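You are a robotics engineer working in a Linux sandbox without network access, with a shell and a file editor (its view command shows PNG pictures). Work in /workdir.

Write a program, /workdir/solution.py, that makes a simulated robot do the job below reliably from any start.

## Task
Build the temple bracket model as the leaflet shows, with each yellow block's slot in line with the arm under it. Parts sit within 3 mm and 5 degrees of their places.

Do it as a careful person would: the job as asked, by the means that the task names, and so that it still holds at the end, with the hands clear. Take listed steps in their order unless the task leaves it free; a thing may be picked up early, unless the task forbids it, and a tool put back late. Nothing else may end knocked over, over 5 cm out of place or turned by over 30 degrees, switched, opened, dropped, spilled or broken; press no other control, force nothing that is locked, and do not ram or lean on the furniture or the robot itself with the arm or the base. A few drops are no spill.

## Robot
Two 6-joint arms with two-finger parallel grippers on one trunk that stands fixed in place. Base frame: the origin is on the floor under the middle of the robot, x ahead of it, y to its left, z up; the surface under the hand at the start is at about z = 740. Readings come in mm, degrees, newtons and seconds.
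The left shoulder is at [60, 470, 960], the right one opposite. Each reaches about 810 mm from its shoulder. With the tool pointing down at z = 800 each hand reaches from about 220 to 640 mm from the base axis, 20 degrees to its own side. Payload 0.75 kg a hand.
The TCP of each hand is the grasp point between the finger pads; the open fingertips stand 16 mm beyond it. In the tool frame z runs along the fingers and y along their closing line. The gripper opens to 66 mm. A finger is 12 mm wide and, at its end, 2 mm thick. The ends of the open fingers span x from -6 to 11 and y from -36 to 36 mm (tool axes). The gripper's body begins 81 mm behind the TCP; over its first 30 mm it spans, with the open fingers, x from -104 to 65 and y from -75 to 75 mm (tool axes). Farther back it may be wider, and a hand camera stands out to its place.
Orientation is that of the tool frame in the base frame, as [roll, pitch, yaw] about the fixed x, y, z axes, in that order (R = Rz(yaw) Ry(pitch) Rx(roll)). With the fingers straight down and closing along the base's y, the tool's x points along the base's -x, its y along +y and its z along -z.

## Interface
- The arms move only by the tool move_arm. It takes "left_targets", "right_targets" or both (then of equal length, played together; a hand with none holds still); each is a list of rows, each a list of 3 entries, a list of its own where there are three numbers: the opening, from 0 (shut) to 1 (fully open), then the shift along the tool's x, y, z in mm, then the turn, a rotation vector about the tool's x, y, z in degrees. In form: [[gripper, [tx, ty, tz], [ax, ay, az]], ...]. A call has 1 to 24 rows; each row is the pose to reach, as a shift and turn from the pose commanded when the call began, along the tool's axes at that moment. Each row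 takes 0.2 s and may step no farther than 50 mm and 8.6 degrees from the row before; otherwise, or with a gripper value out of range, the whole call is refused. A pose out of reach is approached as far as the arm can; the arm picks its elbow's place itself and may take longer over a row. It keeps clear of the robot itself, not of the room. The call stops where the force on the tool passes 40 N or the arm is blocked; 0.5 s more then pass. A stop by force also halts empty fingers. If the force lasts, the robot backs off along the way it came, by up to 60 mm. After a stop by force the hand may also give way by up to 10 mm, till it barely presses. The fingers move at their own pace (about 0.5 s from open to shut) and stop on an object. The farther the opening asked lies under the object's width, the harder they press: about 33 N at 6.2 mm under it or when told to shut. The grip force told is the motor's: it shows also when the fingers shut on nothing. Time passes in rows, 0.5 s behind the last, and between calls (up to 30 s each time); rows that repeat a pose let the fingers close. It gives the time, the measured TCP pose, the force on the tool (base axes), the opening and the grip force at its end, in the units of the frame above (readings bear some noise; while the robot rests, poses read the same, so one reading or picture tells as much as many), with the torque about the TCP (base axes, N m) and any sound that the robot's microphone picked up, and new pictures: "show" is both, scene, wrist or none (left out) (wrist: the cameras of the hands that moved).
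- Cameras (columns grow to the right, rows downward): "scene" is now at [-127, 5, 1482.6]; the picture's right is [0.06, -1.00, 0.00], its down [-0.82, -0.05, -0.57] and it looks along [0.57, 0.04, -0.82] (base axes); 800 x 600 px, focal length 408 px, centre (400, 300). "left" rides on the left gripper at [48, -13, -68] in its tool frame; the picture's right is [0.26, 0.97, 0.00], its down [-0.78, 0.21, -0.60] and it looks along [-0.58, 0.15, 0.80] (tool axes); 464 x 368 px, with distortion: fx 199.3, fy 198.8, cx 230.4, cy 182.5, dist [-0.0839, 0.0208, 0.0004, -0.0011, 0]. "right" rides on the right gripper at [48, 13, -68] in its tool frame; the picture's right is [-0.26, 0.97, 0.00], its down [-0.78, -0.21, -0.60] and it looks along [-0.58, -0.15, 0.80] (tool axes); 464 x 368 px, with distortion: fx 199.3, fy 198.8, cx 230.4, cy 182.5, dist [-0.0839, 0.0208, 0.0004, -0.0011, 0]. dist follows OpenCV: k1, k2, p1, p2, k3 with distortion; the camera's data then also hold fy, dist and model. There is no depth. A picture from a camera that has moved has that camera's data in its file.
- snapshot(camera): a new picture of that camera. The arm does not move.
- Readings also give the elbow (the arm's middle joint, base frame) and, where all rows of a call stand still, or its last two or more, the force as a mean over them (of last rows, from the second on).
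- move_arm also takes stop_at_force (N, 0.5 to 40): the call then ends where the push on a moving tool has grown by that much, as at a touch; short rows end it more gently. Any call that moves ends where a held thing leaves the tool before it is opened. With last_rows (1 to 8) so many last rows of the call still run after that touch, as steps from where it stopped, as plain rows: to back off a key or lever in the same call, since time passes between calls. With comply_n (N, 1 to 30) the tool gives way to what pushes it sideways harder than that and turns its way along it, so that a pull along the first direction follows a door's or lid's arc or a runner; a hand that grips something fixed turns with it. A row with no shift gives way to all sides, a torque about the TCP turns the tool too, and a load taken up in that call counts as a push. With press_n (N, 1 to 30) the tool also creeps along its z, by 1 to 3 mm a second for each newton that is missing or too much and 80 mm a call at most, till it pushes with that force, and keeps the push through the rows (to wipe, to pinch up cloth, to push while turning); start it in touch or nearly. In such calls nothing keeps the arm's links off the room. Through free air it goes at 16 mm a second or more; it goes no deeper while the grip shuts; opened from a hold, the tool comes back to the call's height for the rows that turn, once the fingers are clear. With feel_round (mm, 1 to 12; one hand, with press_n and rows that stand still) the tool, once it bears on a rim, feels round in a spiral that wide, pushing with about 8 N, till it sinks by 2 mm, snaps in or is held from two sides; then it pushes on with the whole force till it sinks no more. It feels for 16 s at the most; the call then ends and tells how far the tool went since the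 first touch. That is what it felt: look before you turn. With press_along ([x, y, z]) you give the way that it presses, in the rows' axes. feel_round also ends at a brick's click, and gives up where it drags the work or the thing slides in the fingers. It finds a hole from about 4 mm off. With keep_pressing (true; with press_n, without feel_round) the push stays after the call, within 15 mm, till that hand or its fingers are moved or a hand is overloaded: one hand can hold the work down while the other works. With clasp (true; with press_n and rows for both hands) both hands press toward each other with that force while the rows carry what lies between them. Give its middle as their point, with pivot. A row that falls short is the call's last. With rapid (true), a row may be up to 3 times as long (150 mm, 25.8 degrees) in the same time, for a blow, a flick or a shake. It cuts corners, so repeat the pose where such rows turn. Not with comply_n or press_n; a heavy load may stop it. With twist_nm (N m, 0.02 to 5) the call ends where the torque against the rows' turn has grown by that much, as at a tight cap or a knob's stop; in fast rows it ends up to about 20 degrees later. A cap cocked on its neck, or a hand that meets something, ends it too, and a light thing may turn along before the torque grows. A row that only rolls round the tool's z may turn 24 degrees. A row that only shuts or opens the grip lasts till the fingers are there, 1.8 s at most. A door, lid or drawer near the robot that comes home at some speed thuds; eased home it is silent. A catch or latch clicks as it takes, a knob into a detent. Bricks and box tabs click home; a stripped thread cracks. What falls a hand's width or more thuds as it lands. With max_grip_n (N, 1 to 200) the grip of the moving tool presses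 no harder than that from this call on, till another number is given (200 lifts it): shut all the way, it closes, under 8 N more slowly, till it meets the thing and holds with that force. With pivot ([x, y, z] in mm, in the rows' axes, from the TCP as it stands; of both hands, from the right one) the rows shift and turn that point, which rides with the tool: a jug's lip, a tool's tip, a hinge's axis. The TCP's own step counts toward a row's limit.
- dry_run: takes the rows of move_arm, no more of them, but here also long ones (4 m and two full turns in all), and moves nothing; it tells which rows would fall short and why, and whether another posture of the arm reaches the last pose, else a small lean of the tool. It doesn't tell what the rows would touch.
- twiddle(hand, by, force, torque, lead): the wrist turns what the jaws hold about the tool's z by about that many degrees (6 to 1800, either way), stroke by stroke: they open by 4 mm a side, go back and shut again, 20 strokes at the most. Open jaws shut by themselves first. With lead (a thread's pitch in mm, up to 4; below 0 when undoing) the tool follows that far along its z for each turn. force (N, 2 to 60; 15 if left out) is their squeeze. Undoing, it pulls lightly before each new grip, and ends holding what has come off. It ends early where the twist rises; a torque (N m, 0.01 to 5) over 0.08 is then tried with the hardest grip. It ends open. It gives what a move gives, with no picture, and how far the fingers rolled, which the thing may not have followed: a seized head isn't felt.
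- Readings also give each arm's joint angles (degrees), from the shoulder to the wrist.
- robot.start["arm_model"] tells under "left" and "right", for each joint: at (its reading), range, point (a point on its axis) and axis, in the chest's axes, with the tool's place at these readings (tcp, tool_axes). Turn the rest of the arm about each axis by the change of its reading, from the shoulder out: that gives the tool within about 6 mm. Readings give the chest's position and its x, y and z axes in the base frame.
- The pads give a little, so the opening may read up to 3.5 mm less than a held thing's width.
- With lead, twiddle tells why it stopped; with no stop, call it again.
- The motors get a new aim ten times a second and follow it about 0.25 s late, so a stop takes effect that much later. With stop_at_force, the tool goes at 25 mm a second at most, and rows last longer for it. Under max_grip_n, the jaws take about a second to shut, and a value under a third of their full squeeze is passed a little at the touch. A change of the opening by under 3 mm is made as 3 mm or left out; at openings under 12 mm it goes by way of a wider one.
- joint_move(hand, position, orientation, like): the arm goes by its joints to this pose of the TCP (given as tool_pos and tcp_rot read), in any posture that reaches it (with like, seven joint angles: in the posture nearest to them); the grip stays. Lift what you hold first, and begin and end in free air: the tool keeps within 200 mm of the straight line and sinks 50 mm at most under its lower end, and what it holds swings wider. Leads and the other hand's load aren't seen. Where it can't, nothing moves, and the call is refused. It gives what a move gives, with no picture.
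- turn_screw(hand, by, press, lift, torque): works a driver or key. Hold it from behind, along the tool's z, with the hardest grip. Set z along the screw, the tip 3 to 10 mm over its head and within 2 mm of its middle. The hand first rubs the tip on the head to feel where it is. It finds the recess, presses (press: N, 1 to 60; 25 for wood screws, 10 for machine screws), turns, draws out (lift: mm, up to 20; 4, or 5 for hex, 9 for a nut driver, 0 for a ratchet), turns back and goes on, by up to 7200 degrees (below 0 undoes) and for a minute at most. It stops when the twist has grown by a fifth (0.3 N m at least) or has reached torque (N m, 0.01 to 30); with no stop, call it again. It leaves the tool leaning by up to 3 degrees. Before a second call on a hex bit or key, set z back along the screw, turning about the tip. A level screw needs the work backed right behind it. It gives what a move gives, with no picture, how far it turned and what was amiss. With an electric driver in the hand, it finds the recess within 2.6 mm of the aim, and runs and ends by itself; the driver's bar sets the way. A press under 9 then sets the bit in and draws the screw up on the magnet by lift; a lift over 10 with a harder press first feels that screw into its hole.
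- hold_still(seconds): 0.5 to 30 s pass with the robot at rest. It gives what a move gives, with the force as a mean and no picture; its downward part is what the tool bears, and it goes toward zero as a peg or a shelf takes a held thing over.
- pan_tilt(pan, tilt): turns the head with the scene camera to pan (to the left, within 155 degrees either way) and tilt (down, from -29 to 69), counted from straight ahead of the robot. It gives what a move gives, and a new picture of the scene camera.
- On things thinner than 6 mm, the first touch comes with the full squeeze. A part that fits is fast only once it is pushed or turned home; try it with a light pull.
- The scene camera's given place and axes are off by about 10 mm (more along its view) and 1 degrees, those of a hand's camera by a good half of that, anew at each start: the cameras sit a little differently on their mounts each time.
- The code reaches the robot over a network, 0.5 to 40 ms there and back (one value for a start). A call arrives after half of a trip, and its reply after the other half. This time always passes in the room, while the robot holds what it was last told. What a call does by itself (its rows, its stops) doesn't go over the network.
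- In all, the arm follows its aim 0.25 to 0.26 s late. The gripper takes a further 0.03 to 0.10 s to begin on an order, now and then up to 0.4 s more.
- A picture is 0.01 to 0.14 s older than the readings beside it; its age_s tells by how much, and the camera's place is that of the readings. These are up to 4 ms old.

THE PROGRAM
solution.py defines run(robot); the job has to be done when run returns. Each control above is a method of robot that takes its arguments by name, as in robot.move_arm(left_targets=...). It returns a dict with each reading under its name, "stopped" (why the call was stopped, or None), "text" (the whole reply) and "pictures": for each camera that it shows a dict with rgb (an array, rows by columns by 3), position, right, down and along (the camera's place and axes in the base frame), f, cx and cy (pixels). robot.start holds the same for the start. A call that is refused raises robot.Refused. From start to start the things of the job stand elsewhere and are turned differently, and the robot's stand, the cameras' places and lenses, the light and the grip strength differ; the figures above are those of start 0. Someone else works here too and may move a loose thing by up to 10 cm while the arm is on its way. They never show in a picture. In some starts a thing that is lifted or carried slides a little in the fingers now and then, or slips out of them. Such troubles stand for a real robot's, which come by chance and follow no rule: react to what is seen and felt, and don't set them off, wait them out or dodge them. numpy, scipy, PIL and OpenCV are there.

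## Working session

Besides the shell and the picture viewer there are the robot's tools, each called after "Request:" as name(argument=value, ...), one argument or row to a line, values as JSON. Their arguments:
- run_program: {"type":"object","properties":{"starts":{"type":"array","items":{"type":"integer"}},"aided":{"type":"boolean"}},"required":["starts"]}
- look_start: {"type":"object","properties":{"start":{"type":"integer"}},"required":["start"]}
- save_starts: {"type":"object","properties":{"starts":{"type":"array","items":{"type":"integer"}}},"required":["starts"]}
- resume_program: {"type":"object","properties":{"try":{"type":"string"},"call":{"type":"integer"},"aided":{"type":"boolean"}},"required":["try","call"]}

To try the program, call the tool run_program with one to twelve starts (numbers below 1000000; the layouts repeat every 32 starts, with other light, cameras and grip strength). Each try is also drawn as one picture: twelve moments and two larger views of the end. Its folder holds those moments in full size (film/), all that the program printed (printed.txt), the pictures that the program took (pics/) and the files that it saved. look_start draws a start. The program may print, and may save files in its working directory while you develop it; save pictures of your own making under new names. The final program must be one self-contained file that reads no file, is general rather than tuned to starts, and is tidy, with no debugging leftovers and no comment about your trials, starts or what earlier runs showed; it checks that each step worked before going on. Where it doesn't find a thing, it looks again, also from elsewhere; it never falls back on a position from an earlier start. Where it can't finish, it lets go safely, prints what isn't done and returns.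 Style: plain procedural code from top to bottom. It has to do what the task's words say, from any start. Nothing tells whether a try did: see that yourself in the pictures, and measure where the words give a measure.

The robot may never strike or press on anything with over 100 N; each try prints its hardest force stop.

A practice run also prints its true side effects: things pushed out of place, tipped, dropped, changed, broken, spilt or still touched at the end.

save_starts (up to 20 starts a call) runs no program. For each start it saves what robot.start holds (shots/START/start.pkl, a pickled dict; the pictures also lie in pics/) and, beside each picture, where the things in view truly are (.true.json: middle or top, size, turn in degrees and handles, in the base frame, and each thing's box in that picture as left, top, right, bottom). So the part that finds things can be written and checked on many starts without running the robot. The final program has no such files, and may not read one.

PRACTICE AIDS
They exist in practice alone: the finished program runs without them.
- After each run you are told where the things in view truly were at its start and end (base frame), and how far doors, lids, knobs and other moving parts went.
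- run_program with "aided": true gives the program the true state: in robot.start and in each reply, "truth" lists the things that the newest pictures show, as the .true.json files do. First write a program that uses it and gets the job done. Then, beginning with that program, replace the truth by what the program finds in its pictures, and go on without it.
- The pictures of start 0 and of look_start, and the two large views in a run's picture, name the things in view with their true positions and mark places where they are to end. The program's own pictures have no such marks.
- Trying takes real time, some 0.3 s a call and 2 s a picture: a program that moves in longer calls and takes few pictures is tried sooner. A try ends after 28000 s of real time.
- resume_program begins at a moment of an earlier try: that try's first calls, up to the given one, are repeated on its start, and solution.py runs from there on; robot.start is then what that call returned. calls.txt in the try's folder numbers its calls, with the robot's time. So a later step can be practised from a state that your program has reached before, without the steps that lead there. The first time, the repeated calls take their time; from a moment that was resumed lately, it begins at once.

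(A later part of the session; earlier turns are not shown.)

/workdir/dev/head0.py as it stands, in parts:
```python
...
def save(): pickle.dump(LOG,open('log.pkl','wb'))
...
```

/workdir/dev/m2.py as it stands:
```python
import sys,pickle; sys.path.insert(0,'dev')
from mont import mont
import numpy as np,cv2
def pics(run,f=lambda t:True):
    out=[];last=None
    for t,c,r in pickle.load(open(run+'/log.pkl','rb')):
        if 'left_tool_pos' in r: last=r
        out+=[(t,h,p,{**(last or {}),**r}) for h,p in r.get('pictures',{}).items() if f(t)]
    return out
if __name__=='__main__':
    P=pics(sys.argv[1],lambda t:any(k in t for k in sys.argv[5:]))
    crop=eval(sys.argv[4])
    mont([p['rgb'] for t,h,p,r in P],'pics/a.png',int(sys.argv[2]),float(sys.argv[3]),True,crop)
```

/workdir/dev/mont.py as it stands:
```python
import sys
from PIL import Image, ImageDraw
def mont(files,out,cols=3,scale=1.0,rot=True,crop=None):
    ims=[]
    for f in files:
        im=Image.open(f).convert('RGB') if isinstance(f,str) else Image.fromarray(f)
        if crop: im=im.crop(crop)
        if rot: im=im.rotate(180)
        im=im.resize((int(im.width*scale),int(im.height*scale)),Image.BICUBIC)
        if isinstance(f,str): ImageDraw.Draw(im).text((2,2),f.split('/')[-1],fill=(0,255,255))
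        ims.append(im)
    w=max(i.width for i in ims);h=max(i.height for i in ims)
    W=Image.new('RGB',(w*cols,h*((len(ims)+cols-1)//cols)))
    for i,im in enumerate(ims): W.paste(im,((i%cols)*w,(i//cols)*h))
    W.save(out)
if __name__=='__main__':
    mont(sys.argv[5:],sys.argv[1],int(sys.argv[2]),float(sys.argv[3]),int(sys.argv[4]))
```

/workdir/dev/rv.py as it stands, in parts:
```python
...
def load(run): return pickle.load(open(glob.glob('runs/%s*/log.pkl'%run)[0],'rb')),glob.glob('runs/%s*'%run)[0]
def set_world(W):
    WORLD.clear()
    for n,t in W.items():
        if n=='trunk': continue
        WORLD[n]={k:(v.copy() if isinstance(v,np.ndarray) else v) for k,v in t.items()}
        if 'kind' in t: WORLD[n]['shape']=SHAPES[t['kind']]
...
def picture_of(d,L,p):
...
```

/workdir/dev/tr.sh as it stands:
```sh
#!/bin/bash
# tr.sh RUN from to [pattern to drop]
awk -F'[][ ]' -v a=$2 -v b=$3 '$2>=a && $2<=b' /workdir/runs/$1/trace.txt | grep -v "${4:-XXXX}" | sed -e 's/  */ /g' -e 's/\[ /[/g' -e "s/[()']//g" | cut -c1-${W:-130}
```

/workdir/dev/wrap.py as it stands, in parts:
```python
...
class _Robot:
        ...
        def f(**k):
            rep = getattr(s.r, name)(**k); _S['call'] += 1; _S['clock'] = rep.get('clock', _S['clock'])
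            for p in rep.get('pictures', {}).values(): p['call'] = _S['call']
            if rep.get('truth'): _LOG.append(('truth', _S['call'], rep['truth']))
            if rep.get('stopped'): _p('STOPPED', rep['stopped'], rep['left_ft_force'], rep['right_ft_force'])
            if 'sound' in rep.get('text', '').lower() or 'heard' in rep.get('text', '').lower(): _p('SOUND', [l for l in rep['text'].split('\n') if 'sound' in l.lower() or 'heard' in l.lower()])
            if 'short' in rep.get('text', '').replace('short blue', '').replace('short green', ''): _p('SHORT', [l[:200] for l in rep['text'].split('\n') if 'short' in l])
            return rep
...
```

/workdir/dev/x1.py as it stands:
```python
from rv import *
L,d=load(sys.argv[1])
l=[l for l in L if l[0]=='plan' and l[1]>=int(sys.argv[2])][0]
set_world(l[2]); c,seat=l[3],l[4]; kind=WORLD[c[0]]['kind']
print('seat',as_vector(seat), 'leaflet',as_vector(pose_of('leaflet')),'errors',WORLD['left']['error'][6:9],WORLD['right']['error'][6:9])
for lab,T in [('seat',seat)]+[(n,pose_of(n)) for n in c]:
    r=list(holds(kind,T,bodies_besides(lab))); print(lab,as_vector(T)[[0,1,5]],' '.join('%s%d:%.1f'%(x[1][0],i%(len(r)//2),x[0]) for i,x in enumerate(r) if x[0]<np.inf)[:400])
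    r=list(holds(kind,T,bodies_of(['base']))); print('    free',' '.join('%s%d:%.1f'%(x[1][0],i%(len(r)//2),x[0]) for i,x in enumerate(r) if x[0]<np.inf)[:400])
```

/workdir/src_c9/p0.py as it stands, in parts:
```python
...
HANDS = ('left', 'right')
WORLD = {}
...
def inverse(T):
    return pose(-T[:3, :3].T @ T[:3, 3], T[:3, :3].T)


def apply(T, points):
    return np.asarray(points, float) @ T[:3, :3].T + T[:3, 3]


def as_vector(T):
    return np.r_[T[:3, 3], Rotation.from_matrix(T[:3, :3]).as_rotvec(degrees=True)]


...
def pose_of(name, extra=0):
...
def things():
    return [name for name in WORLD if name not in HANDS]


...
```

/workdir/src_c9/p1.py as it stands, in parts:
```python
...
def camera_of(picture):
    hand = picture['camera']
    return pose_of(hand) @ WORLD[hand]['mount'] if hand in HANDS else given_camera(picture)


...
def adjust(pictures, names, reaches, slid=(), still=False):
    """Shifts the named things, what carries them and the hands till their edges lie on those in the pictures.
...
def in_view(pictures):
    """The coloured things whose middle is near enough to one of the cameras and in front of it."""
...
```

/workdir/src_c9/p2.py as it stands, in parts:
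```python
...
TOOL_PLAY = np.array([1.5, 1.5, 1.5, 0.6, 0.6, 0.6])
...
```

View /workdir/runs/030_start137/film.png

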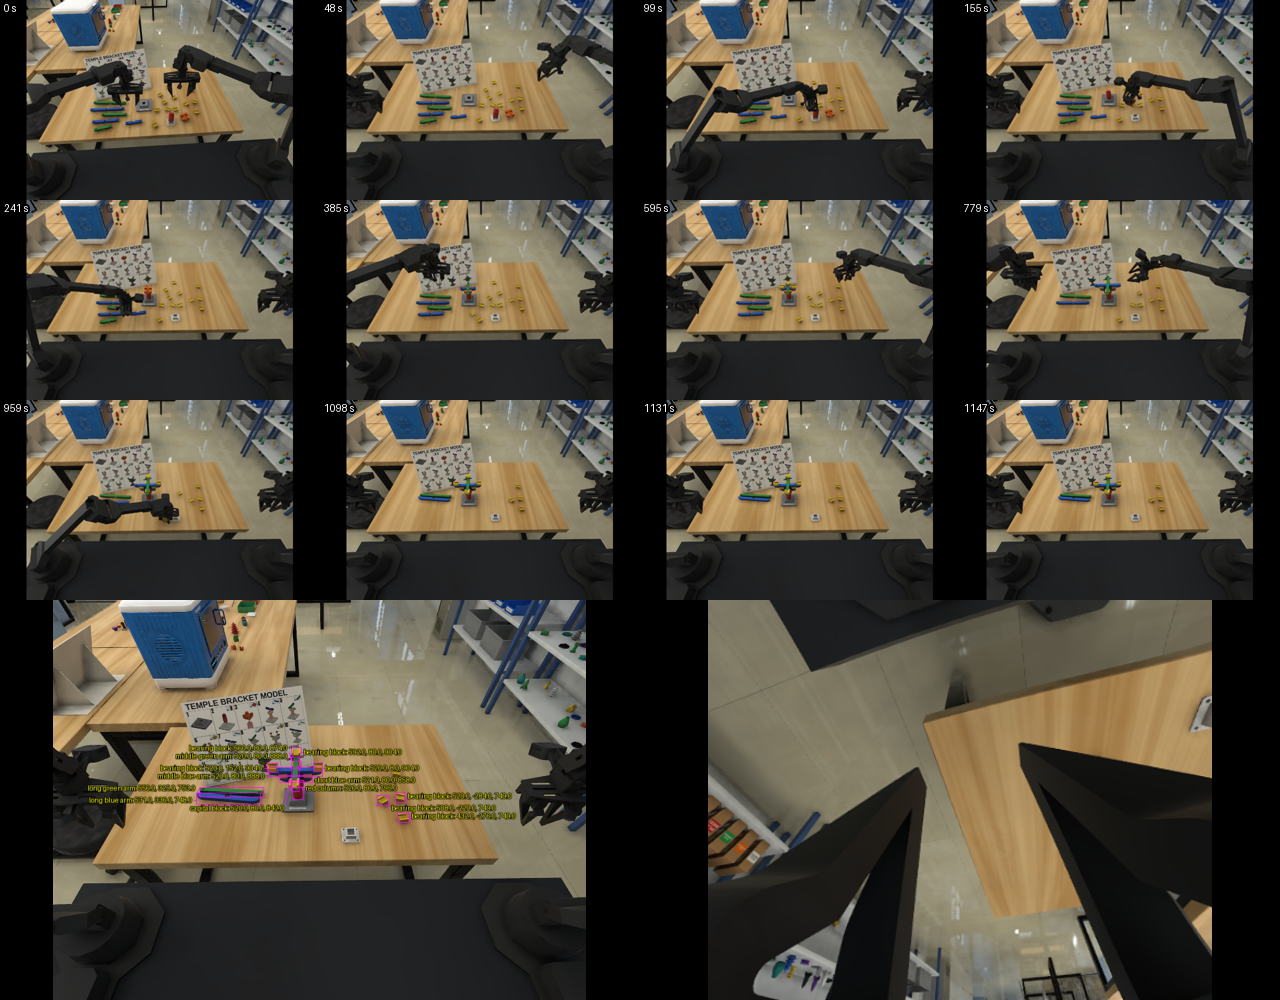

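```bash
cd /workdir && cat dev/rv.py; python3 dev/x1.py 030_start137 745; python3 dev/x1.py 030_start131 941; W=200 dev/tr.sh 030_start137 725 746 | head -50
```

```text
"""replay viewer: rv.py RUN call [call...]  (suffix r: refit with the present code)"""
from h import *
from PIL import Image
def load(run): return pickle.load(open(glob.glob('runs/%s*/log.pkl'%run)[0],'rb')),glob.glob('runs/%s*'%run)[0]
def set_world(W):
    WORLD.clear()
    for n,t in W.items():
        if n=='trunk': continue
        WORLD[n]={k:(v.copy() if isinstance(v,np.ndarray) else v) for k,v in t.items()}
        if 'kind' in t: WORLD[n]['shape']=SHAPES[t['kind']]
_files={}
def picture_of(d,L,p):
    if d not in _files:
        _files[d]=[(f,json.load(open(f))) for f in sorted(glob.glob(d+'/pics/*.json')) if 'true' not in f]
    order=list(dict.fromkeys((q['call'],q['camera']) for l in L if l[0] in('look','discover') for q in l[1]))
    if p['camera']=='scene':
        calls=[c for c,cam in order if cam=='scene']; f=[f for f,j in _files[d] if f.endswith('scene.json')][1+calls.index(p['call'])]
        return prepared({**p,'rgb':np.array(Image.open(f[:-5]+'.png').convert('RGB'))},'scene')
    c=[f for f,j in _files[d] if f.endswith(p['camera']+'.json') and length(np.array(j['position'])-p['position'])<.15 and length(np.array(j['along'])-p['along'])<.002]
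    same=list(dict.fromkeys(q['call'] for l in L if l[0] in('look','discover') for q in l[1] if q['camera']==p['camera'] and length(np.array(q['position'])-p['position'])<.15 and length(np.array(q['along'])-p['along'])<.002))
    c=c[:max(1,len(c)-(len(same)-1-same.index(p['call'])))]
    return prepared({**p,'rgb':np.array(Image.open(c[-1][:-5]+'.png').convert('RGB'))},p['camera'])
def entry(L,call,kind='look'):
    return [l for l in L if l[0]==kind and l[1][0]['call']>=call][0]
if __name__=='__main__':
    L,d=load(sys.argv[1]); ims=[]
    for a in sys.argv[2:]:
        l=entry(L,int(a.rstrip('rdbn')),'discover' if 'd' in a else 'look'); P=[picture_of(d,L,p) for p in l[1]]
        if 'r' in a: set_world(l[2]); print(fmt(explain(P,l[4])))
        else: set_world(l[2 if 'b' in a else 3])
        ims+=[overlay(p) if 'n' not in a else cv2.resize(p['rgb'],None,fx=2,fy=2,interpolation=cv2.INTER_CUBIC) for p in P]
    mont(ims,'pics/a.png',2 if len(ims)<5 else 3,1 if len(ims)<3 else .8 if len(ims)<5 else .66)
seat [510.39  76.92 904.38  -0.16  -0.2   90.11] leaflet [630.51 223.09 740.     0.     0.    16.  ] errors [-6.33 -3.31 -1.  ] [-6.51 -7.77  1.03]
seat [510.39  76.92  90.11] l0:0.8 l1:0.5 l2:0.5 l5:0.6 l6:0.4 l7:0.8 l8:1.6 l10:1.0 l11:0.7 l12:0.7 l15:0.7 l16:0.5 l17:0.8 l18:1.2 l20:1.2 l21:0.5 l22:1.0 l24:0.6 l25:0.3 l26:0.4 l27:0.8 l28:1.4 l29:1.6 l30:1.2 l31:0.7 l32:1.3 l34:0.7 l35:0.4 l36:0.5 l37:0.7 l38:1.2 l39:1.7 l40:0.9 l41:0.6 l42:0.5 l45:0.7 l46:0.4 l47:0.7 l48:1.5 l50:1.0 l51:0.7 l52:0.7 l55:0.9 l56:0.6 l57:0.7 l58:1.2 l60:1.5 l61:0.6 l64:0.6 l65:0.3 l66:0.4
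    free l0:0.8 l1:0.5 l2:0.5 l5:0.6 l6:0.3 l7:0.4 l8:0.5 l9:0.6 l10:1.0 l11:0.7 l12:0.7 l15:0.7 l16:0.5 l17:0.5 l18:0.6 l19:0.7 l20:0.8 l21:0.5 l22:1.0 l24:0.6 l25:0.3 l26:0.3 l27:0.4 l28:0.5 l29:0.6 l30:1.0 l31:0.7 l32:1.3 l34:0.7 l35:0.4 l36:0.4 l37:0.5 l38:0.6 l39:0.7 l40:0.9 l41:0.6 l42:0.5 l45:0.7 l46:0.4 l47:0.4 l48:0.5 l49:0.6 l50:1.0 l51:0.7 l52:0.7 l55:0.9 l56:0.6 l57:0.6 l58:0.7 l59:0.8 l60:0.9 
long blue 1 [507.48 333.55  64.43] 
    free l0:0.8 l1:0.6 l2:0.5 l3:0.5 l4:0.5 l5:1.2 l6:0.5 l7:0.3 l8:0.2 l9:0.2 l10:0.3 l11:1.0 l12:0.4 l13:0.2 l14:0.1 l15:0.1 l16:0.2 l17:0.8 l18:0.4 l19:0.2 l20:0.1 l21:0.0 l22:0.1 l23:0.8 l24:0.4 l25:0.2 l26:0.1 l27:0.0 l28:0.1 l29:0.8 l30:0.4 l31:0.2 l32:0.1 l33:0.1 l34:0.2 l35:0.8 l36:0.6 l37:0.3 l38:0.2 l39:0.2 l40:0.3 l41:1.0 l42:1.1 l43:0.6 l44:0.5 l45:0.5 l46:0.5 l47:1.2 l48:0.8 l49:0.6 l50:0.5 l5
seat [412.76  52.37 924.67   0.02   0.06   0.4 ] leaflet [653.08 329.43 740.     0.     0.    16.  ] errors [  0.27 -21.53   1.34] [-20.62 -25.04   0.39]
seat [412.76  52.37   0.4 ] l0:0.6 l1:0.3 l2:0.1 l3:0.0 l4:0.0 l5:0.0 l6:0.1 l7:0.2 l8:0.3 l9:0.4 l10:0.3 l11:0.5 l12:2.1 l13:1.7 l14:1.5 l15:1.4 l16:1.3 l17:1.4 l18:1.4 l19:1.5 l20:1.6 l21:1.9 l22:1.7 l23:2.4 l24:0.8 l25:0.5 l26:0.3 l27:0.2 l28:0.2 l29:0.2 l30:0.3 l31:0.4 l32:0.5 l33:0.6 l34:0.5 l35:0.7 r9:0.8 r10:1.3 r11:0.8 r12:2.1 r13:2.5 r19:1.7 r20:1.6 r21:1.9 r22:1.7 r23:2.4 r33:1.0 r34:1.4 r35:1.0
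    free l0:0.6 l1:0.3 l2:0.1 l3:0.0 l4:0.0 l5:0.0 l6:0.1 l7:0.2 l8:0.3 l9:0.4 l10:0.3 l11:0.5 l12:1.0 l13:0.7 l14:0.5 l15:0.5 l16:0.4 l17:0.4 l18:0.5 l19:0.6 l20:0.6 l21:0.8 l22:0.7 l23:0.9 l24:0.8 l25:0.5 l26:0.3 l27:0.2 l28:0.2 l29:0.2 l30:0.3 l31:0.4 l32:0.5 l33:0.6 l34:0.5 l35:0.7 r9:0.8 r10:1.3 r11:0.8 r12:1.0 r13:1.6 r19:0.8 r20:0.6 r21:0.8 r22:0.7 r23:0.8 r33:1.0 r34:1.4 r35:1.0
block 3 [ 688.52 -112.12   91.64] 
    free 
[725 1062] look l, [0.7 -0. -0.3 -0. 0.1 -0.1] 0.7s left/sB:12/0.69 left/mB:15/0.72 near/mG:50/1.00
[725 1062] misfit [-0.1 -0.6 0.7 -0.7 -0. -0.1] side 0.6
[725 1062] make_room 
[725 1062] build_step =========== the long blue
[725 1062] plan long blue 1 [481.4 328.1 89.5] up [-0. 0. 1.] left tcp [17.9 -0. 22.5] z [-0.3 0. -0.9] [] 7.3s
[725 1062] pick 
[725 1062] travel left, [481.5 346. 814.5], [-7. 40.5 88.5 -25.6 50.3 99.7]
[729 1081] look l, [1.4 0.4 -0.4 -0.2 0.3 0. ] 0.5s lB1:96/1.00
[730 1082] glide [-3.3 -0.8 -27.5] err [0. 0.7 0.2 0.3 -0.3 0.1]
[731 1082] look l, [0.1 -0. 0.1 -0. -0. -0. ] 0.5s lB1:145/0.85 mG:14/0.67
[732 1084] glide [0.4 -3.1 -25.6] err [-1.1 0.9 0.3 -0.1 -0.1 0.2]
[733 1084] look l, [-0. 0.1 0.3 -0. 0.1 -0.1] 0.3s 
[735 1087] glide [0. 0. 35.] err [-0.7 0.8 -1.4 0.2 0.1 -0. ]
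[736 1087] look l, [0.1 -0.1 -0. 0. 0. 0. ] 0.6s mB:10/0.75 lB1:136/0.90
[736 1087] insert 
[736 1087] travel left, [510.2 95.7 958.8], [-33.6 54. 34.5 -17. 79.3 57.7]
[737 1090] STOPPED stopped in row 5 left hand: the held thing left the tool; the commanded pose is now the measured one [2.3, -1.2, 0.2] [-1.3, 0.9, -0.5]
[737 1090] SETBACK in travel the long blue 1 has slipped out of the fingers
[737 1090] SETBACK in insert the long blue 1 has slipped out of the fingers
[737 1090] SETBACK in build_step the long blue 1 has slipped out of the fingers
[737 1090] free_hands 
[739 1092] travel left, [230. 470. 1010.], [1.1 -23.5 119.1 -0.3 83.3 1.3]
[741 1097] find_parts 
[742 1098] check_model 
[742 1098] discover scene []
[742 1098] travel left, [512.3 328.2 882. ], [-16.8 40.8 70.4 -0.3 67.7 103.4]
[745 1104] look l, [-0.6 0.4 -0.4 0.2 0.3 -0.1] 0.6s lG1:162/0.66 mB:10/0.74
[745 1104] discover left [lB1, [507.5 333.6 64.4]]
[745 1104] make_room 
[745 1104] build_step =========== the long blue
[745 1104] SETBACK in build_step no grasp on the long blue is free
[745 1104] free_hands 
[745 1104] travel left, [230. 470. 1010.], [1. -23.7 119.2 -0.3 83.1 1.3]
```

```bash
cd /workdir && cat dev/s1.py dev/s2.py dev/s3.py; cat dev/h.py
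```

```text
# true vs mapped offset of the top arm from the column's axis, at each release
from rv import *
NAMES={'short blue':'short blue arm','middle blue':'middle blue arm','long blue':'long blue arm','middle green':'middle green arm','long green':'long green arm','short green':'short green arm','capital':'capital block','column':'red column'}
def things_of(l): return l[2] if isinstance(l[2],list) else l[2]['things']
for run in sys.argv[1:]:
    L,d=load(run); print(run); tr=[l for l in L if l[0]=='truth']
    col=[t['centre'] for l in tr for t in things_of(l) if t['name']=='red column'][-1]; c=np.round(np.array(col[:2])/10)*10
    out=[]
    for i,l in enumerate(L):
        if l[0]=='call' and l[2]=='insert':
            j=next(k for k in range(i,len(L)) if L[k][0]=='call' and L[k][2] in('release','free_hands'))
            set_world(L[j][3]); part=l[4][0]; kind=WORLD[part]['kind']; ref=l[4][1] if kind=='block' else part
            est=(inverse(pose_of('base'))@pose_of(ref))[:2,3]
            def true(after):
                for t in tr:
                    if t[1]>=after:
                        for x in things_of(t):
                            if x['name']==NAMES[WORLD[ref]['kind']]: return np.array(x['centre'][:2])-c
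                return np.array([9,9])
            held=(inverse(pose_of(l[4][1])@l[4][2])@pose_of(part))[:3,3]; held=(pose_of(l[4][1])@l[4][2])[:2,:2]@held[:2]
            out.append('%s%s map %.1f %.1f true %d %d after %d %d rel %.1f %.1f'%(WORLD[part]['on'][0],kind[:1]+kind.split()[-1][:2],*est,*true(L[j][1]),*true(L[j][1]+4),*held))
    for k in range(0,len(out),3): print('  '+' | '.join(out[k:k+3]))
# true and mapped pose of the model's parts at each look: s2.py RUN from to
from rv import *
NAMES={'short blue':'short blue arm','middle blue':'middle blue arm','long blue':'long blue arm','middle green':'middle green arm','long green':'long green arm','short green':'short green arm','capital':'capital block','column':'red column'}
def things_of(l): return l[2] if isinstance(l[2],list) else l[2]['things']
L,d=load(sys.argv[1]); a,b=int(sys.argv[2]),int(sys.argv[3]); tr=[l for l in L if l[0]=='truth']
col=[t['centre'] for l in tr for t in things_of(l) if t['name']=='red column'][-1]; c=np.round(np.array(col[:2])/10)*10
for l in L:
    if l[0]=='look' and a<=l[1][0]['call']<=b:
        set_world(l[3]); call=l[1][0]['call']; out=[]
        t=[t for t in tr if t[1]==call]
        for k in sys.argv[4:] or ['capital','short green','middle green','long blue','long green']:
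            n='the '+k
            if n not in WORLD: continue
            T=inverse(pose_of('base'))@pose_of(n); v=as_vector(T)
            x=[x for x in (things_of(t[0]) if t else []) if x['name']==NAMES[k]]
            out.append('%s %4.1f %4.1f p%4.1f|%s'%(k[0]+k.split()[-1][0],v[0],v[1],np.degrees(T[0,2]),'%2d %2d %d'%(*(np.array(x[0]['centre'][:2])-c),x[0]['centre'][2]) if x else '         '))
        print(call,'  '.join(out))
# bias of the top arm's estimated offset for different priors
from rv import *
NAMES={'short blue':'short blue arm','middle blue':'middle blue arm','long blue':'long blue arm','middle green':'middle green arm','long green':'long green arm','short green':'short green arm','capital':'capital block','column':'red column'}
def things_of(l): return l[2] if isinstance(l[2],list) else l[2]['things']
R=[]
for run in sys.argv[1:]:
    L,d=load(run); tr=[l for l in L if l[0]=='truth']
    col=[t['centre'] for l in tr for t in things_of(l) if t['name']=='red column'][-1]; c=np.round(np.array(col[:2])/10)*10
    for i,l in enumerate(L):
        if l[0]=='look' and l[4] and l[4].startswith('the ') and 'long' in l[4] and l[4] in l[2]:
            call=l[1][0]['call']; P=[picture_of(d,L,p) for p in l[1]]
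            ref='the long green' if 'the long green' in l[2] else 'the long blue'
            x=[x for t in tr if t[1]==call for x in things_of(t) if x['name']==NAMES[ref[4:]]]
            if not x: continue
            row=list(np.array(x[0]['centre'][:2])-c)
            for k in (1,3):
                set_world(l[3])
                for n in things():
                    if 'base' in lineage(n)[1:]:
                        s=np.array([k,k,1,1,1,1.]); WORLD[n]['doubt']=np.diag(np.square(SEAT_PLAY[WORLD[n]['kind']]*s))
                for h in HANDS: WORLD[h]['doubt']=WORLD[h]['doubt']+np.diag(np.r_[np.zeros(9),(k>1)*TOOL_PLAY**2])
                names=in_view(P); rep=adjust(P,names,(3,3,2,2))[0]
                row+=list((inverse(pose_of('base'))@pose_of(ref))[:2,3])
            print(run,call,len(P),l[4][4:14],np.array(row),'base',int(rep.get('base',{}).get('expected',0)),int(rep.get('the column',{}).get('expected',0)))
            R.append([len(P)]+row)
R=np.array(R)
for n in (1,2):
    r=R[R[:,0]==n]
    for k in (3,5): print(n,k,'bias',(r[:,k:k+2]-r[:,1:3]).mean(0).round(2).tolist(),'sd',(r[:,k:k+2]-r[:,1:3]).std(0).round(2).tolist())
import sys,glob,pickle,json,time
sys.path.insert(0,'/workdir/dev')
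import numpy as np, cv2
np.set_printoptions(precision=2,suppress=True,linewidth=200)
for _f in sorted(glob.glob('/workdir/src/p*.py')): exec(compile(open(_f).read(),_f,'exec'),globals())
if 'GRIPS' not in globals(): GRIPS={k:1 for k in SHAPES if SHAPES[k]['colour'] not in (None,'grey','dark')}
from m2 import pics
from mont import mont
def overlay(picture,names=None,scale=2,reach=2):
    names=names or in_view([picture])
    im=cv2.resize(picture['rgb'],None,fx=scale,fy=scale,interpolation=cv2.INTER_CUBIC)
    if not names: return im
    points,along,owner,colour,outline,trust=visible_edges(picture,seen_bodies(picture,names),len(names))
    if len(points):
        pixels=project(picture,points)
        tangent = project(picture, points + 0.05 * along) - pixels
        across = tangent[:, ::-1] * (-1, 1) / length(tangent)[:, None]
        off,w,fi=find_edges(picture,pixels,across,colour,outline,reach); w=w*fi
        for p,o,ww,ol in zip(pixels,off,w,outline):
            good=abs(o)<.9 and ww>.08
            c=((0,255,255) if ol else (255,255,255)) if good else ((255,0,255) if ol else (120,120,255))
            cv2.circle(im,tuple(((p+.5)*scale*16-8).astype(int).tolist()),10,c,-1,cv2.LINE_AA,4)
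    return im
def fmt(rep): return ' '.join('%s:%d/%.2f'%(n,r['expected'],r['share']) for n,r in rep.items())
```

```bash
cd /workdir && cat > dev/s4.py <<'EOF'
# top tier: mapped vs true pose of the long green through the last blocks: s4.py RUN [nsteps]
from rv import *
L,d=load(sys.argv[1]); tr=[l for l in L if l[0]=='truth']
col=[t['centre'] for l in tr for t in l[2] if t['name']=='red column'][-1]; c=np.round(np.array(col[:2])/10)*10
steps=[l[1] for l in L if l[0]=='call' and l[2]=='build_step']; a=steps[-int(sys.argv[2]) if len(sys.argv)>2 else -2]
ins=False
for l in L:
    if l[0]=='call' and l[1]>=a and l[2] in('insert','release','pick'): print(l[1],l[2]); ins=l[2]!='pick'
    if l[0]=='look' and l[1][0]['call']>=a and ins:
        set_world(l[3]); call=l[1][-1]['call']; t=[x for t in tr if t[1]==call for x in t[2]]
        T=inverse(pose_of('base'))@pose_of('the long green'); v=as_vector(T)
        x=[x for x in t if x['name']=='long green arm']
        top=[(np.array(x['centre'][:2])-c).astype(int).tolist() for x in t if x['name']=='bearing block' and x['centre'][2]>925]
        h=[n for n in things() if WORLD[n]['on'] in HANDS]
        print(call,len(l[1]),'map %4.1f %4.1f y%4.1f'%(v[0],v[1],v[5]),'| true','%2d %2d y%d'%(*(np.array(x[0]['centre'][:2])-c),(x[0]['yaw']+45)%90-45) if x else '',top,'held',(inverse(pose_of('base'))@pose_of(h[0]))[:3,3].round(1) if h else '','base %d/%.2f'%(l[5].get('base',{}).get('expected',0),l[5].get('base',{}).get('share',0)))
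EOF
python3 dev/s4.py 030_start132 2; python3 dev/s4.py 030_start135 1
```

```text
984 pick
1001 release
1005 1 map  0.1 -0.2 y 0.0 | true  0  1 y0 [] held  base 10/0.52
1005 pick
1023 insert
1027 1 map -0.2  0.9 y 0.5 | true  0  1 y0 [[3, 105]] held [  2.7 107.6 215.4] base 95/0.73
1030 1 map -0.6  1.2 y 0.6 | true  0  1 y0 [[3, 105]] held [  2.6 106.3 213.5] base 0/0.00
1041 2 map  0.0  0.8 y 0.4 | true  0  1 y0 [[-2, 103]] held [ -3.2 103.2 196.1] base 89/0.89
1048 2 map  0.1  1.2 y 0.4 | true  0  1 y0 [[-1, 105]] held [ -1.7 105.  195.6] base 88/0.93
1051 2 map  0.1  1.2 y 0.4 | true  0  1 y0 [[-1, 104]] held [ -1.6 104.4 188.7] base 91/0.91
1054 2 map  0.1  1.3 y 0.4 | true  0  1 y0 [[-2, 105]] held [ -2.2 105.5 188.3] base 91/0.86
1057 2 map -0.0  1.2 y 0.4 | true  0  1 y0 [[1, 104]] held [  0.6 104.5 185.9] base 93/0.91
1057 release
1062 2 map -0.1  1.4 y 0.5 | true  0  1 y0 [[1, 104]] held  base 80/0.90
1062 pick
1082 release
1086 1 map  0.0 -0.0 y-0.0 | true  0  1 y0 [[1, 104]] held  base 13/1.00
1086 pick
1102 insert
1105 1 map -1.9  0.4 y 0.4 | true  0  1 y0 [[-105, -1], [1, 104]] held [-107.    -2.2  216.2] base 72/0.82
1108 1 map -0.7  0.7 y 0.4 | true  0  1 y0 [[-105, -1], [1, 104]] held [-105.7   -2.6  214.1] base 0/0.00
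1111 2 map -0.7  0.5 y 0.2 | true  0  1 y0 [[-104, 1], [1, 104]] held [-106.6    0.3  199.7] base 68/0.94
1117 2 map  0.7  0.4 y-0.1 | true  2  1 y0 [[-102, 1], [2, 104]] held [-104.9   -0.1  196.3] base 69/0.95
1121 2 map  0.7  0.5 y-0.1 | true  2  1 y0 [[-100, 2], [2, 104]] held [-102.6    0.5  195.4] base 73/0.91
1124 2 map  2.7  0.2 y-0.2 | true  3  0 y0 [[-101, 1], [5, 104]] held [-103.1    0.2  188. ] base 72/0.95
1128 2 map  2.4  0.5 y-0.6 | true  4  1 y0 [[-102, 2], [4, 104]] held [-103.9    0.2  196.3] base 75/0.92
1132 2 map  2.5  0.3 y-0.5 | true  4  1 y0 [[-99, 2], [4, 104]] held [-101.6    0.9  193. ] base 78/0.92
1135 2 map  3.7  0.3 y-0.4 | true  5  1 y0 [[-99, 2], [7, 104]] held [-101.8    0.9  189.6] base 76/0.94
1138 2 map  3.6  0.3 y-0.3 | true  5  1 y0 [[-99, 2], [7, 104]] held [-101.8    0.8  188.9] base 76/0.94
1141 2 map  3.2  0.1 y-0.2 | true  5  1 y0 [[-100, 2], [7, 104]] held [-102.3    0.4  187.3] base 75/0.96
1151 2 map -0.5  0.5 y-0.5 | true  1  1 y0 [[-99, 2], [2, 104]] held [-101.6    1.2  194.1] base 76/0.91
1156 2 map -0.3  0.5 y-0.5 | true  1  1 y0 [[-102, 3], [2, 104]] held [-104.9    1.1  193.1] base 73/0.93
1159 2 map  1.7  0.5 y-1.0 | true  3  1 y-1 [[-101, 3], [4, 104]] held [-104.2    1.7  187.8] base 74/0.94
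1162 2 map  1.5  0.2 y-1.0 | true  3  1 y-1 [[-101, 3], [4, 104]] held [-104.4    1.4  185.7] base 72/0.95
1165 2 map  1.5  0.5 y-0.7 | true  2  1 y-1 [[-102, 2], [4, 104]] held [-104.5    1.   185.2] base 71/0.92
1165 release
1170 2 map  0.4  0.5 y-0.6 | true  2  1 y-1 [[-102, 2], [3, 104]] held  base 66/0.92
1197 pick
1213 insert
1217 1 map -1.1  0.6 y-0.0 | true -1  1 y0 [[0, -102], [0, 105], [103, 1]] held [-106.5    2.4  211.7] base 99/0.99
1220 1 map -0.8  0.8 y-0.5 | true -1  1 y0 [[0, -102], [0, 105], [103, 1]] held [-106.     2.5  207.7] base 0/0.00
1228 2 map -1.0  1.0 y-0.2 | true -1  1 y0 [[0, -102], [0, 105], [103, 1]] held [-104.7    2.3  194.1] base 109/0.98
1231 2 map -1.2  0.9 y-0.1 | true -1  1 y0 [[0, -102], [-1, 105], [103, 1]] held [-105.6    1.   185.9] base 111/0.99
1234 2 map -0.9  1.2 y-0.0 | true  0  1 y0 [[0, -102], [0, 105], [103, 1]] held [-104.7    1.   187.4] base 110/0.96
1237 2 map  0.1  1.3 y-0.5 | true  1  1 y0 [[0, -102], [1, 105], [104, 1]] held [-103.5    2.6  186.4] base 112/0.96
1240 2 map -0.2  1.5 y 0.6 | true  0  2 y1 [[1, -102], [-1, 105], [103, 3]] held [-104.6    0.2  184.3] base 111/0.96
1240 release
1245 2 map  0.5  1.4 y 0.7 | true  0  2 y1 [[1, -102], [-1, 105], [104, 3]] held  base 94/1.00
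```

```bash
cd /workdir && cat > dev/s5.py <<'EOF'
# single-picture estimate of the top's lean vs truth, by view
from rv import *
R=[]
for run in sorted(glob.glob('runs/%s*'%sys.argv[1])):
    L,d=load(run[5:]); tr=[l for l in L if l[0]=='truth']
    col=[t['centre'] for l in tr for t in l[2] if t['name']=='red column'][-1]; c=np.round(np.array(col[:2])/10)*10
    for l in L:
        if l[0]=='look' and l[4] and l[4].startswith('the ') and 'the long blue' in l[2]:
            for q in l[1]:
                t=[x for t in tr if t[1]==q['call'] for x in t[2]]
                ks=[k for k in('long blue','long green','middle blue','middle green') if 'the '+k in l[3] and any(x['name']==k+' arm' for x in t)]
                if not ks: continue
                true=np.mean([np.array(x['centre'][:2])-c for x in t if x['name'][:-4] in ks],0)
                p=picture_of(d,L,q); row=[]
                for free in (0,1):
                    set_world(l[3]); h=p['camera']
                    WORLD[h]['doubt']=WORLD[h]['doubt']+np.diag(np.r_[np.zeros(9),(1+24*free)*TOOL_PLAY**2])
                    rep=adjust([p],in_view([p]),(3,3,2,2))[0]
                    row+=list(np.mean([apply(inverse(pose_of('base'))@pose_of('the '+k),(0,0,13))[:2] for k in ks],0)-true)
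                C=inverse(pose_of('base'))@camera_of(p)
                R.append([int(run.split('start')[1]),q['call'],h=='left',*C[:3,3],rep.get('base',{}).get('expected',0),rep.get('base',{}).get('share',0),*row])
R=np.array(R); np.save('dev/s5.npy',R)
EOF
time python3 dev/s5.py 030 && python3 -c "
import numpy as np
np.set_printoptions(precision=1,suppress=True,linewidth=200,threshold=100000)
R=np.load('dev/s5.npy'); R=R[R[:,6]>40]
az=np.degrees(np.arctan2(R[:,4],-R[:,3]))
for lo in range(-120,120,30):
    m=(az>=lo)&(az<lo+30)
    if m.any():
        r=R[m]; f=-r[:,3:5]/np.linalg.norm(r[:,3:5],axis=1)[:,None]; s=f[:,::-1]*(1,-1)
        print(lo,m.sum(),'cam',r[:,3:6].mean(0),'xy',r[:,8:10].mean(0),r[:,8:10].std(0),'fwd %.2f %.2f side %.2f %.2f'%((r[:,8:10]*f).sum(1).mean(),(r[:,8:10]*f).sum(1).std(),(r[:,8:10]*s).sum(1).mean(),(r[:,8:10]*s).sum(1).std()),'free',r[:,10:12].mean(0),r[:,10:12].std(0))
for s in np.unique(R[:,0]):
    r=R[R[:,0]==s]; print(s,len(r),r[:,8:10].mean(0),r[:,8:10].std(0),'L',r[r[:,2]==1,8:10].mean(0),'R',r[r[:,2]==0,8:10].mean(0))
"
```

```text
-90 7 cam [ -14.  -174.   286.5] xy [-0.3 -0.5] [0.4 0.3] fwd -0.48 0.28 side -0.24 0.39 free [-0.3 -0.4] [0.4 0.3]
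-30 5 cam [-134.   -12.8  290.2] xy [-0.4 -0.1] [0.5 0.4] fwd -0.44 0.53 side 0.04 0.38 free [-0.6 -0.1] [0.4 0.5]
0 6 cam [-145.7   13.5  280.6] xy [-0.2  0.1] [0.4 0.3] fwd -0.25 0.38 side -0.03 0.28 free [-0.1 -0.1] [0.5 0.3]
60 8 cam [-13.2 140.8 293.3] xy [-0.2  0. ] [0.2 0.3] fwd -0.05 0.32 side 0.24 0.21 free [-0.2 -0. ] [0.2 0.3]
128.0 3 [-0.3 -0.4] [0.1 0.2] L [-0.4 -0.3] R [-0.2 -0.7]
129.0 4 [-0.1 -0.1] [0.1 0.1] L [-0.  -0.1] R [-0.4 -0.2]
130.0 2 [-0.2 -0.3] [0.2 0.2] L [nan nan] R [-0.2 -0.3]
131.0 2 [-0.3 -0.2] [0.1 0.1] L [-0.3 -0.2] R [nan nan]
132.0 3 [-0.6 -0.2] [0.5 0.5] L [-0.8  0. ] R [-0.4 -0.6]
133.0 4 [-0.8  0.2] [0.3 0.3] L [-0.5  0.3] R [-1.   0.2]
134.0 2 [-0.2  0.3] [0.2 0.4] L [0.  0.7] R [-0.5 -0. ]
135.0 3 [ 0.  -0.4] [0.1 0.4] L [-0.  -0.4] R [ 0.1 -0.4]
136.0 3 [ 0.  -0.1] [0.2 0.3] L [nan nan] R [ 0.  -0.1]
real	0m42.240s
user	1m10.514s
sys	0m1.109s
<string>:12: RuntimeWarning: Mean of empty slice.
numpy/_core/_methods.py:136: RuntimeWarning: invalid value encountered in divide
  ret = um.true_divide(
```

```bash
cd /workdir && W=170 dev/tr.sh 030_start132 1086 1170 | cut -c1-150 | grep -v "look" | head -70
```

```text
[1086 1546] plan block 1 [381.3 -11.9 0.5] up [0. -0. 1.] left tcp [0.7 0. 21.5] z [0.2 0. -1. ] [] 0.7s
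[1086 1546] pick 
[1086 1546] travel right, [230. -470. 1010.], [-4.2 -27.8 122.1 -0.9 85.5 -1.1]
[1089 1557] travel left, [382. -11.9 806. ], [-59.3 66.3 38.9 5.2 71.8 -64.9]
[1094 1569] glide [2.2 1.8 -21.4] err [-0.8 -1.7 1.8 -0.3 -0.1 -0.2]
[1095 1570] nudge [0.8 1.7 -1.8] err [-1.2 0.9 1.4 0.3 0.1 -0. ] 
[1097 1571] glide [0.4 -1.7 -19.5] err [0.3 0.5 0.4 0.1 -0.1 0.1]
[1099 1572] nudge [-1.1 -0. -2. ] err [-0.6 -0.2 -1.1 -0.3 0.3 0.2] 
[1101 1575] glide [0. 0. 35.] err [0.1 -0.7 -0.8 0. 0.1 0.2]
[1102 1575] insert 
[1102 1575] travel left, [427.4 97.6 972. ], [-48.7 42. 50.9 4.1 82. -52.2]
[1105 1583] watch 
[1105 1583] travel right, [450.1 -39.2 1040.4], [32.2 36.8 62.6 55.2 66.3 -82.1]
[1108 1590] misfit [-0.9 -3.1 28.8 0.5 0.4 -0.5] side 3.1
[1109 1591] glide [0.8 2.9 -18.9] err [0. 0.1 2.2 -0.1 -0. -0.1]
[1111 1591] misfit [-1.9 0. 15.1 -0.2 -0.5 0.1] side 1.9
[1112 1592] nudge [1.9 -0.1 -5.1] err [-0.9 -0.3 -1. -0. -0.7 -0. ] 
[1113 1593] nudge [0.9 0.3 1. ] err [0.8 0.2 -2.4 0.2 -1. -0.1] 
[1114 1594] nudge [-0.8 -0.2 2.4] err [-0.3 -1.3 1.2 -0.5 -1. 0. ] 
[1115 1594] nudge [0.3 1.3 -1.2] err [0.2 -0.5 1.6 -0.3 -1.2 -0.1] 
[1117 1594] misfit [-1.6 -0.8 11.6 -0.4 -1.1 0.3] side 1.6
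[1118 1596] nudge [1.6 0.7 -1.6] err [-0.3 -1.1 1.2 -0.4 -1.5 0.2] 
[1119 1597] nudge [0.3 1.1 -1.2] err [0.7 -0.1 0.7 -0.2 -1.6 0.2] 
[1121 1597] misfit [0.7 -0.2 10.7 -0.2 -1.7 0.1] side 0.7
[1122 1598] nudge [-0.7 0.2 -8.7] err [0.2 -0.5 1.4 0.1 -1.3 0. ] contact
[1124 1598] misfit [-0.8 -0.3 6.5 0.1 0.9 0.1] side 0.8
[1125 1600] nudge [-0.2 0.5 6.6] err [-0.3 0.7 0.6 -0.1 -1.6 0.1] 
[1126 1601] nudge [0.3 -0.7 -0.6] err [-0.5 -0.4 1.5 -0.6 -1.7 0. ] 
[1128 1601] misfit [-2.3 -1.5 11.6 -0.7 -1.7 0.5] side 2.3
[1129 1602] nudge [2.3 1.4 -1.7] err [-1. 0.4 -1.3 0.1 -2. -0.3] 
[1130 1603] nudge [1. -0.4 1.3] err [0.3 -0.6 -1.7 -0.2 -2.2 -0.1] 
[1132 1603] misfit [-0.1 -0.4 8.3 -0.2 -2.2 -0.1] side 0.4
[1133 1605] nudge [0.1 0.3 -6.3] err [-0.3 -0.5 2.9 0.1 -2.1 -0.1] contact
[1135 1605] misfit [-0.8 -0.2 6.7 0.1 -0.7 -0.3] side 0.8
[1136 1606] nudge [0.3 0.4 -2.9] err [-0.2 -0.4 2.6 0.1 -2.2 -0.1] contact
[1138 1606] misfit [-0.6 -0.1 6.3 0.1 -0.3 -0.3] side 0.6
[1139 1608] nudge [0.3 0.4 -2.2] err [-1.1 -1. 0.8 0.1 -1.8 -0.2] contact
[1141 1608] misfit [-0.5 -0.1 6. 0.2 0.5 -0.6] side 0.5
[1142 1610] nudge [0.9 0.8 7.4] err [0.8 0.4 -0.6 -0. -2.8 0.1] 
[1143 1610] nudge [-0.8 -0.4 0.6] err [-0.1 0.2 -0.8 -0.1 -2.7 0.1] 
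[1144 1611] nudge [0.1 -0.2 0.8] err [-0.1 0.1 -0.8 -0.1 -2.6 0.1] 
[1145 1612] nudge [0.1 -0.1 0.8] err [-0.1 0.1 -0.8 -0.1 -2.6 0.1] 
[1146 1612] nudge [0.1 -0.1 0.8] err [-0.1 0.1 -0.8 -0.1 -2.6 0.1] 
[1147 1613] nudge [0.1 -0.1 0.8] err [-0.1 0.1 -0.8 -0.1 -2.6 0.1] 
[1148 1614] nudge [0.1 -0.1 0.8] err [-0.1 0.1 -0.8 -0.1 -2.6 0.1] 
[1149 1615] nudge [0.1 -0.1 0.8] err [-0.1 0.1 -0.8 -0.1 -2.6 0.1] 
[1151 1615] misfit [2.9 -0.2 9.4 -0.1 -2.6 -0. ] side 2.9
[1152 1616] nudge [-2.9 0.2 0.6] err [0.6 -1. -1. -0.4 -2. 0.1] 
[1153 1617] nudge [-0.6 1. 1. ] err [-1.1 0.7 -1.2 -0. -1.6 0.3] 
[1154 1618] nudge [1.1 -0.7 1.2] err [0.1 0.1 -1.6 -0.2 -1.9 0.1] 
[1156 1618] misfit [-0.5 -0.5 8.5 -0.1 -1.6 0.3] side 0.5
[1157 1620] nudge [0.5 0.5 -6.5] err [0.2 0.2 0.9 0.4 -1.4 0.3] contact
[1159 1620] misfit [-1.9 -0.7 3.4 0.3 -1.5 0.7] side 1.9
[1160 1622] nudge [0.2 -1.1 -2.7] err [-0.6 0.5 0.7 0.3 -1.5 -0.2] contact
[1162 1622] misfit [-1.4 -0.7 3. 0.4 -0. 0.8] side 1.4
[1163 1624] nudge [0.4 -0.8 -0.6] err [-0.6 0.6 0.1 0.2 -1.3 -0.1] contact
[1165 1624] misfit [-1.4 -0.7 3. 0.4 0.5 0.6] side 1.4
[1165 1624] misfit [-0.5 0.5 0.6 0.2 -1.3 -0.1] side 0.5
[1165 1624] release 
[1168 1628] glide [0. 0. 38.] err [-0.4 1. -1.4 -0.1 0. -0.1]
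[1168 1628] seated 
[1170 1628] misfit [-0.5 -0.4 2.5 0.2 -0. 0.3] side 0.5
[1170 1628] free_hands 
```

```bash
cd /workdir && cat dev/tru.py; python3 dev/tru.py 030_start132 "long green" 1111 1117 1121 1124 1128 1132 1151; python3 dev/tru.py 030_start132 "column" 1111 1117 1128 1151;  python3 dev/rv.py 030_start132 1128
```

```text
from rv import *
L,d=load(sys.argv[1]); tr=[l for l in L if l[0]=='truth']
for c in sys.argv[3:]:
    t=[t for t in tr if t[1]>=int(c) and any(sys.argv[2] in x['name'] for x in t[2])][0]
    print(t[1],[(x['centre'],x['yaw'],x.get('tilt')) for x in t[2] if sys.argv[2] in x['name']])
1111 [([520.0, 81.0, 918.0], -180.0, 0)]
1117 [([522.0, 81.0, 918.0], 180.0, 0)]
1121 [([522.0, 81.0, 918.0], 180.0, 0)]
1124 [([523.0, 80.0, 919.0], 180.0, 3)]
1128 [([524.0, 81.0, 918.0], 180.0, 0)]
1132 [([524.0, 81.0, 918.0], 180.0, 0)]
1151 [([521.0, 81.0, 918.0], 180.0, 0)]
1111 [([520.0, 80.0, 795.0], 0.0, 0)]
1117 [([520.0, 80.0, 795.0], 0.0, 0)]
1128 [([520.0, 80.0, 795.0], 0.0, 0)]
1151 [([520.0, 80.0, 795.0], 0.0, 0)]
```

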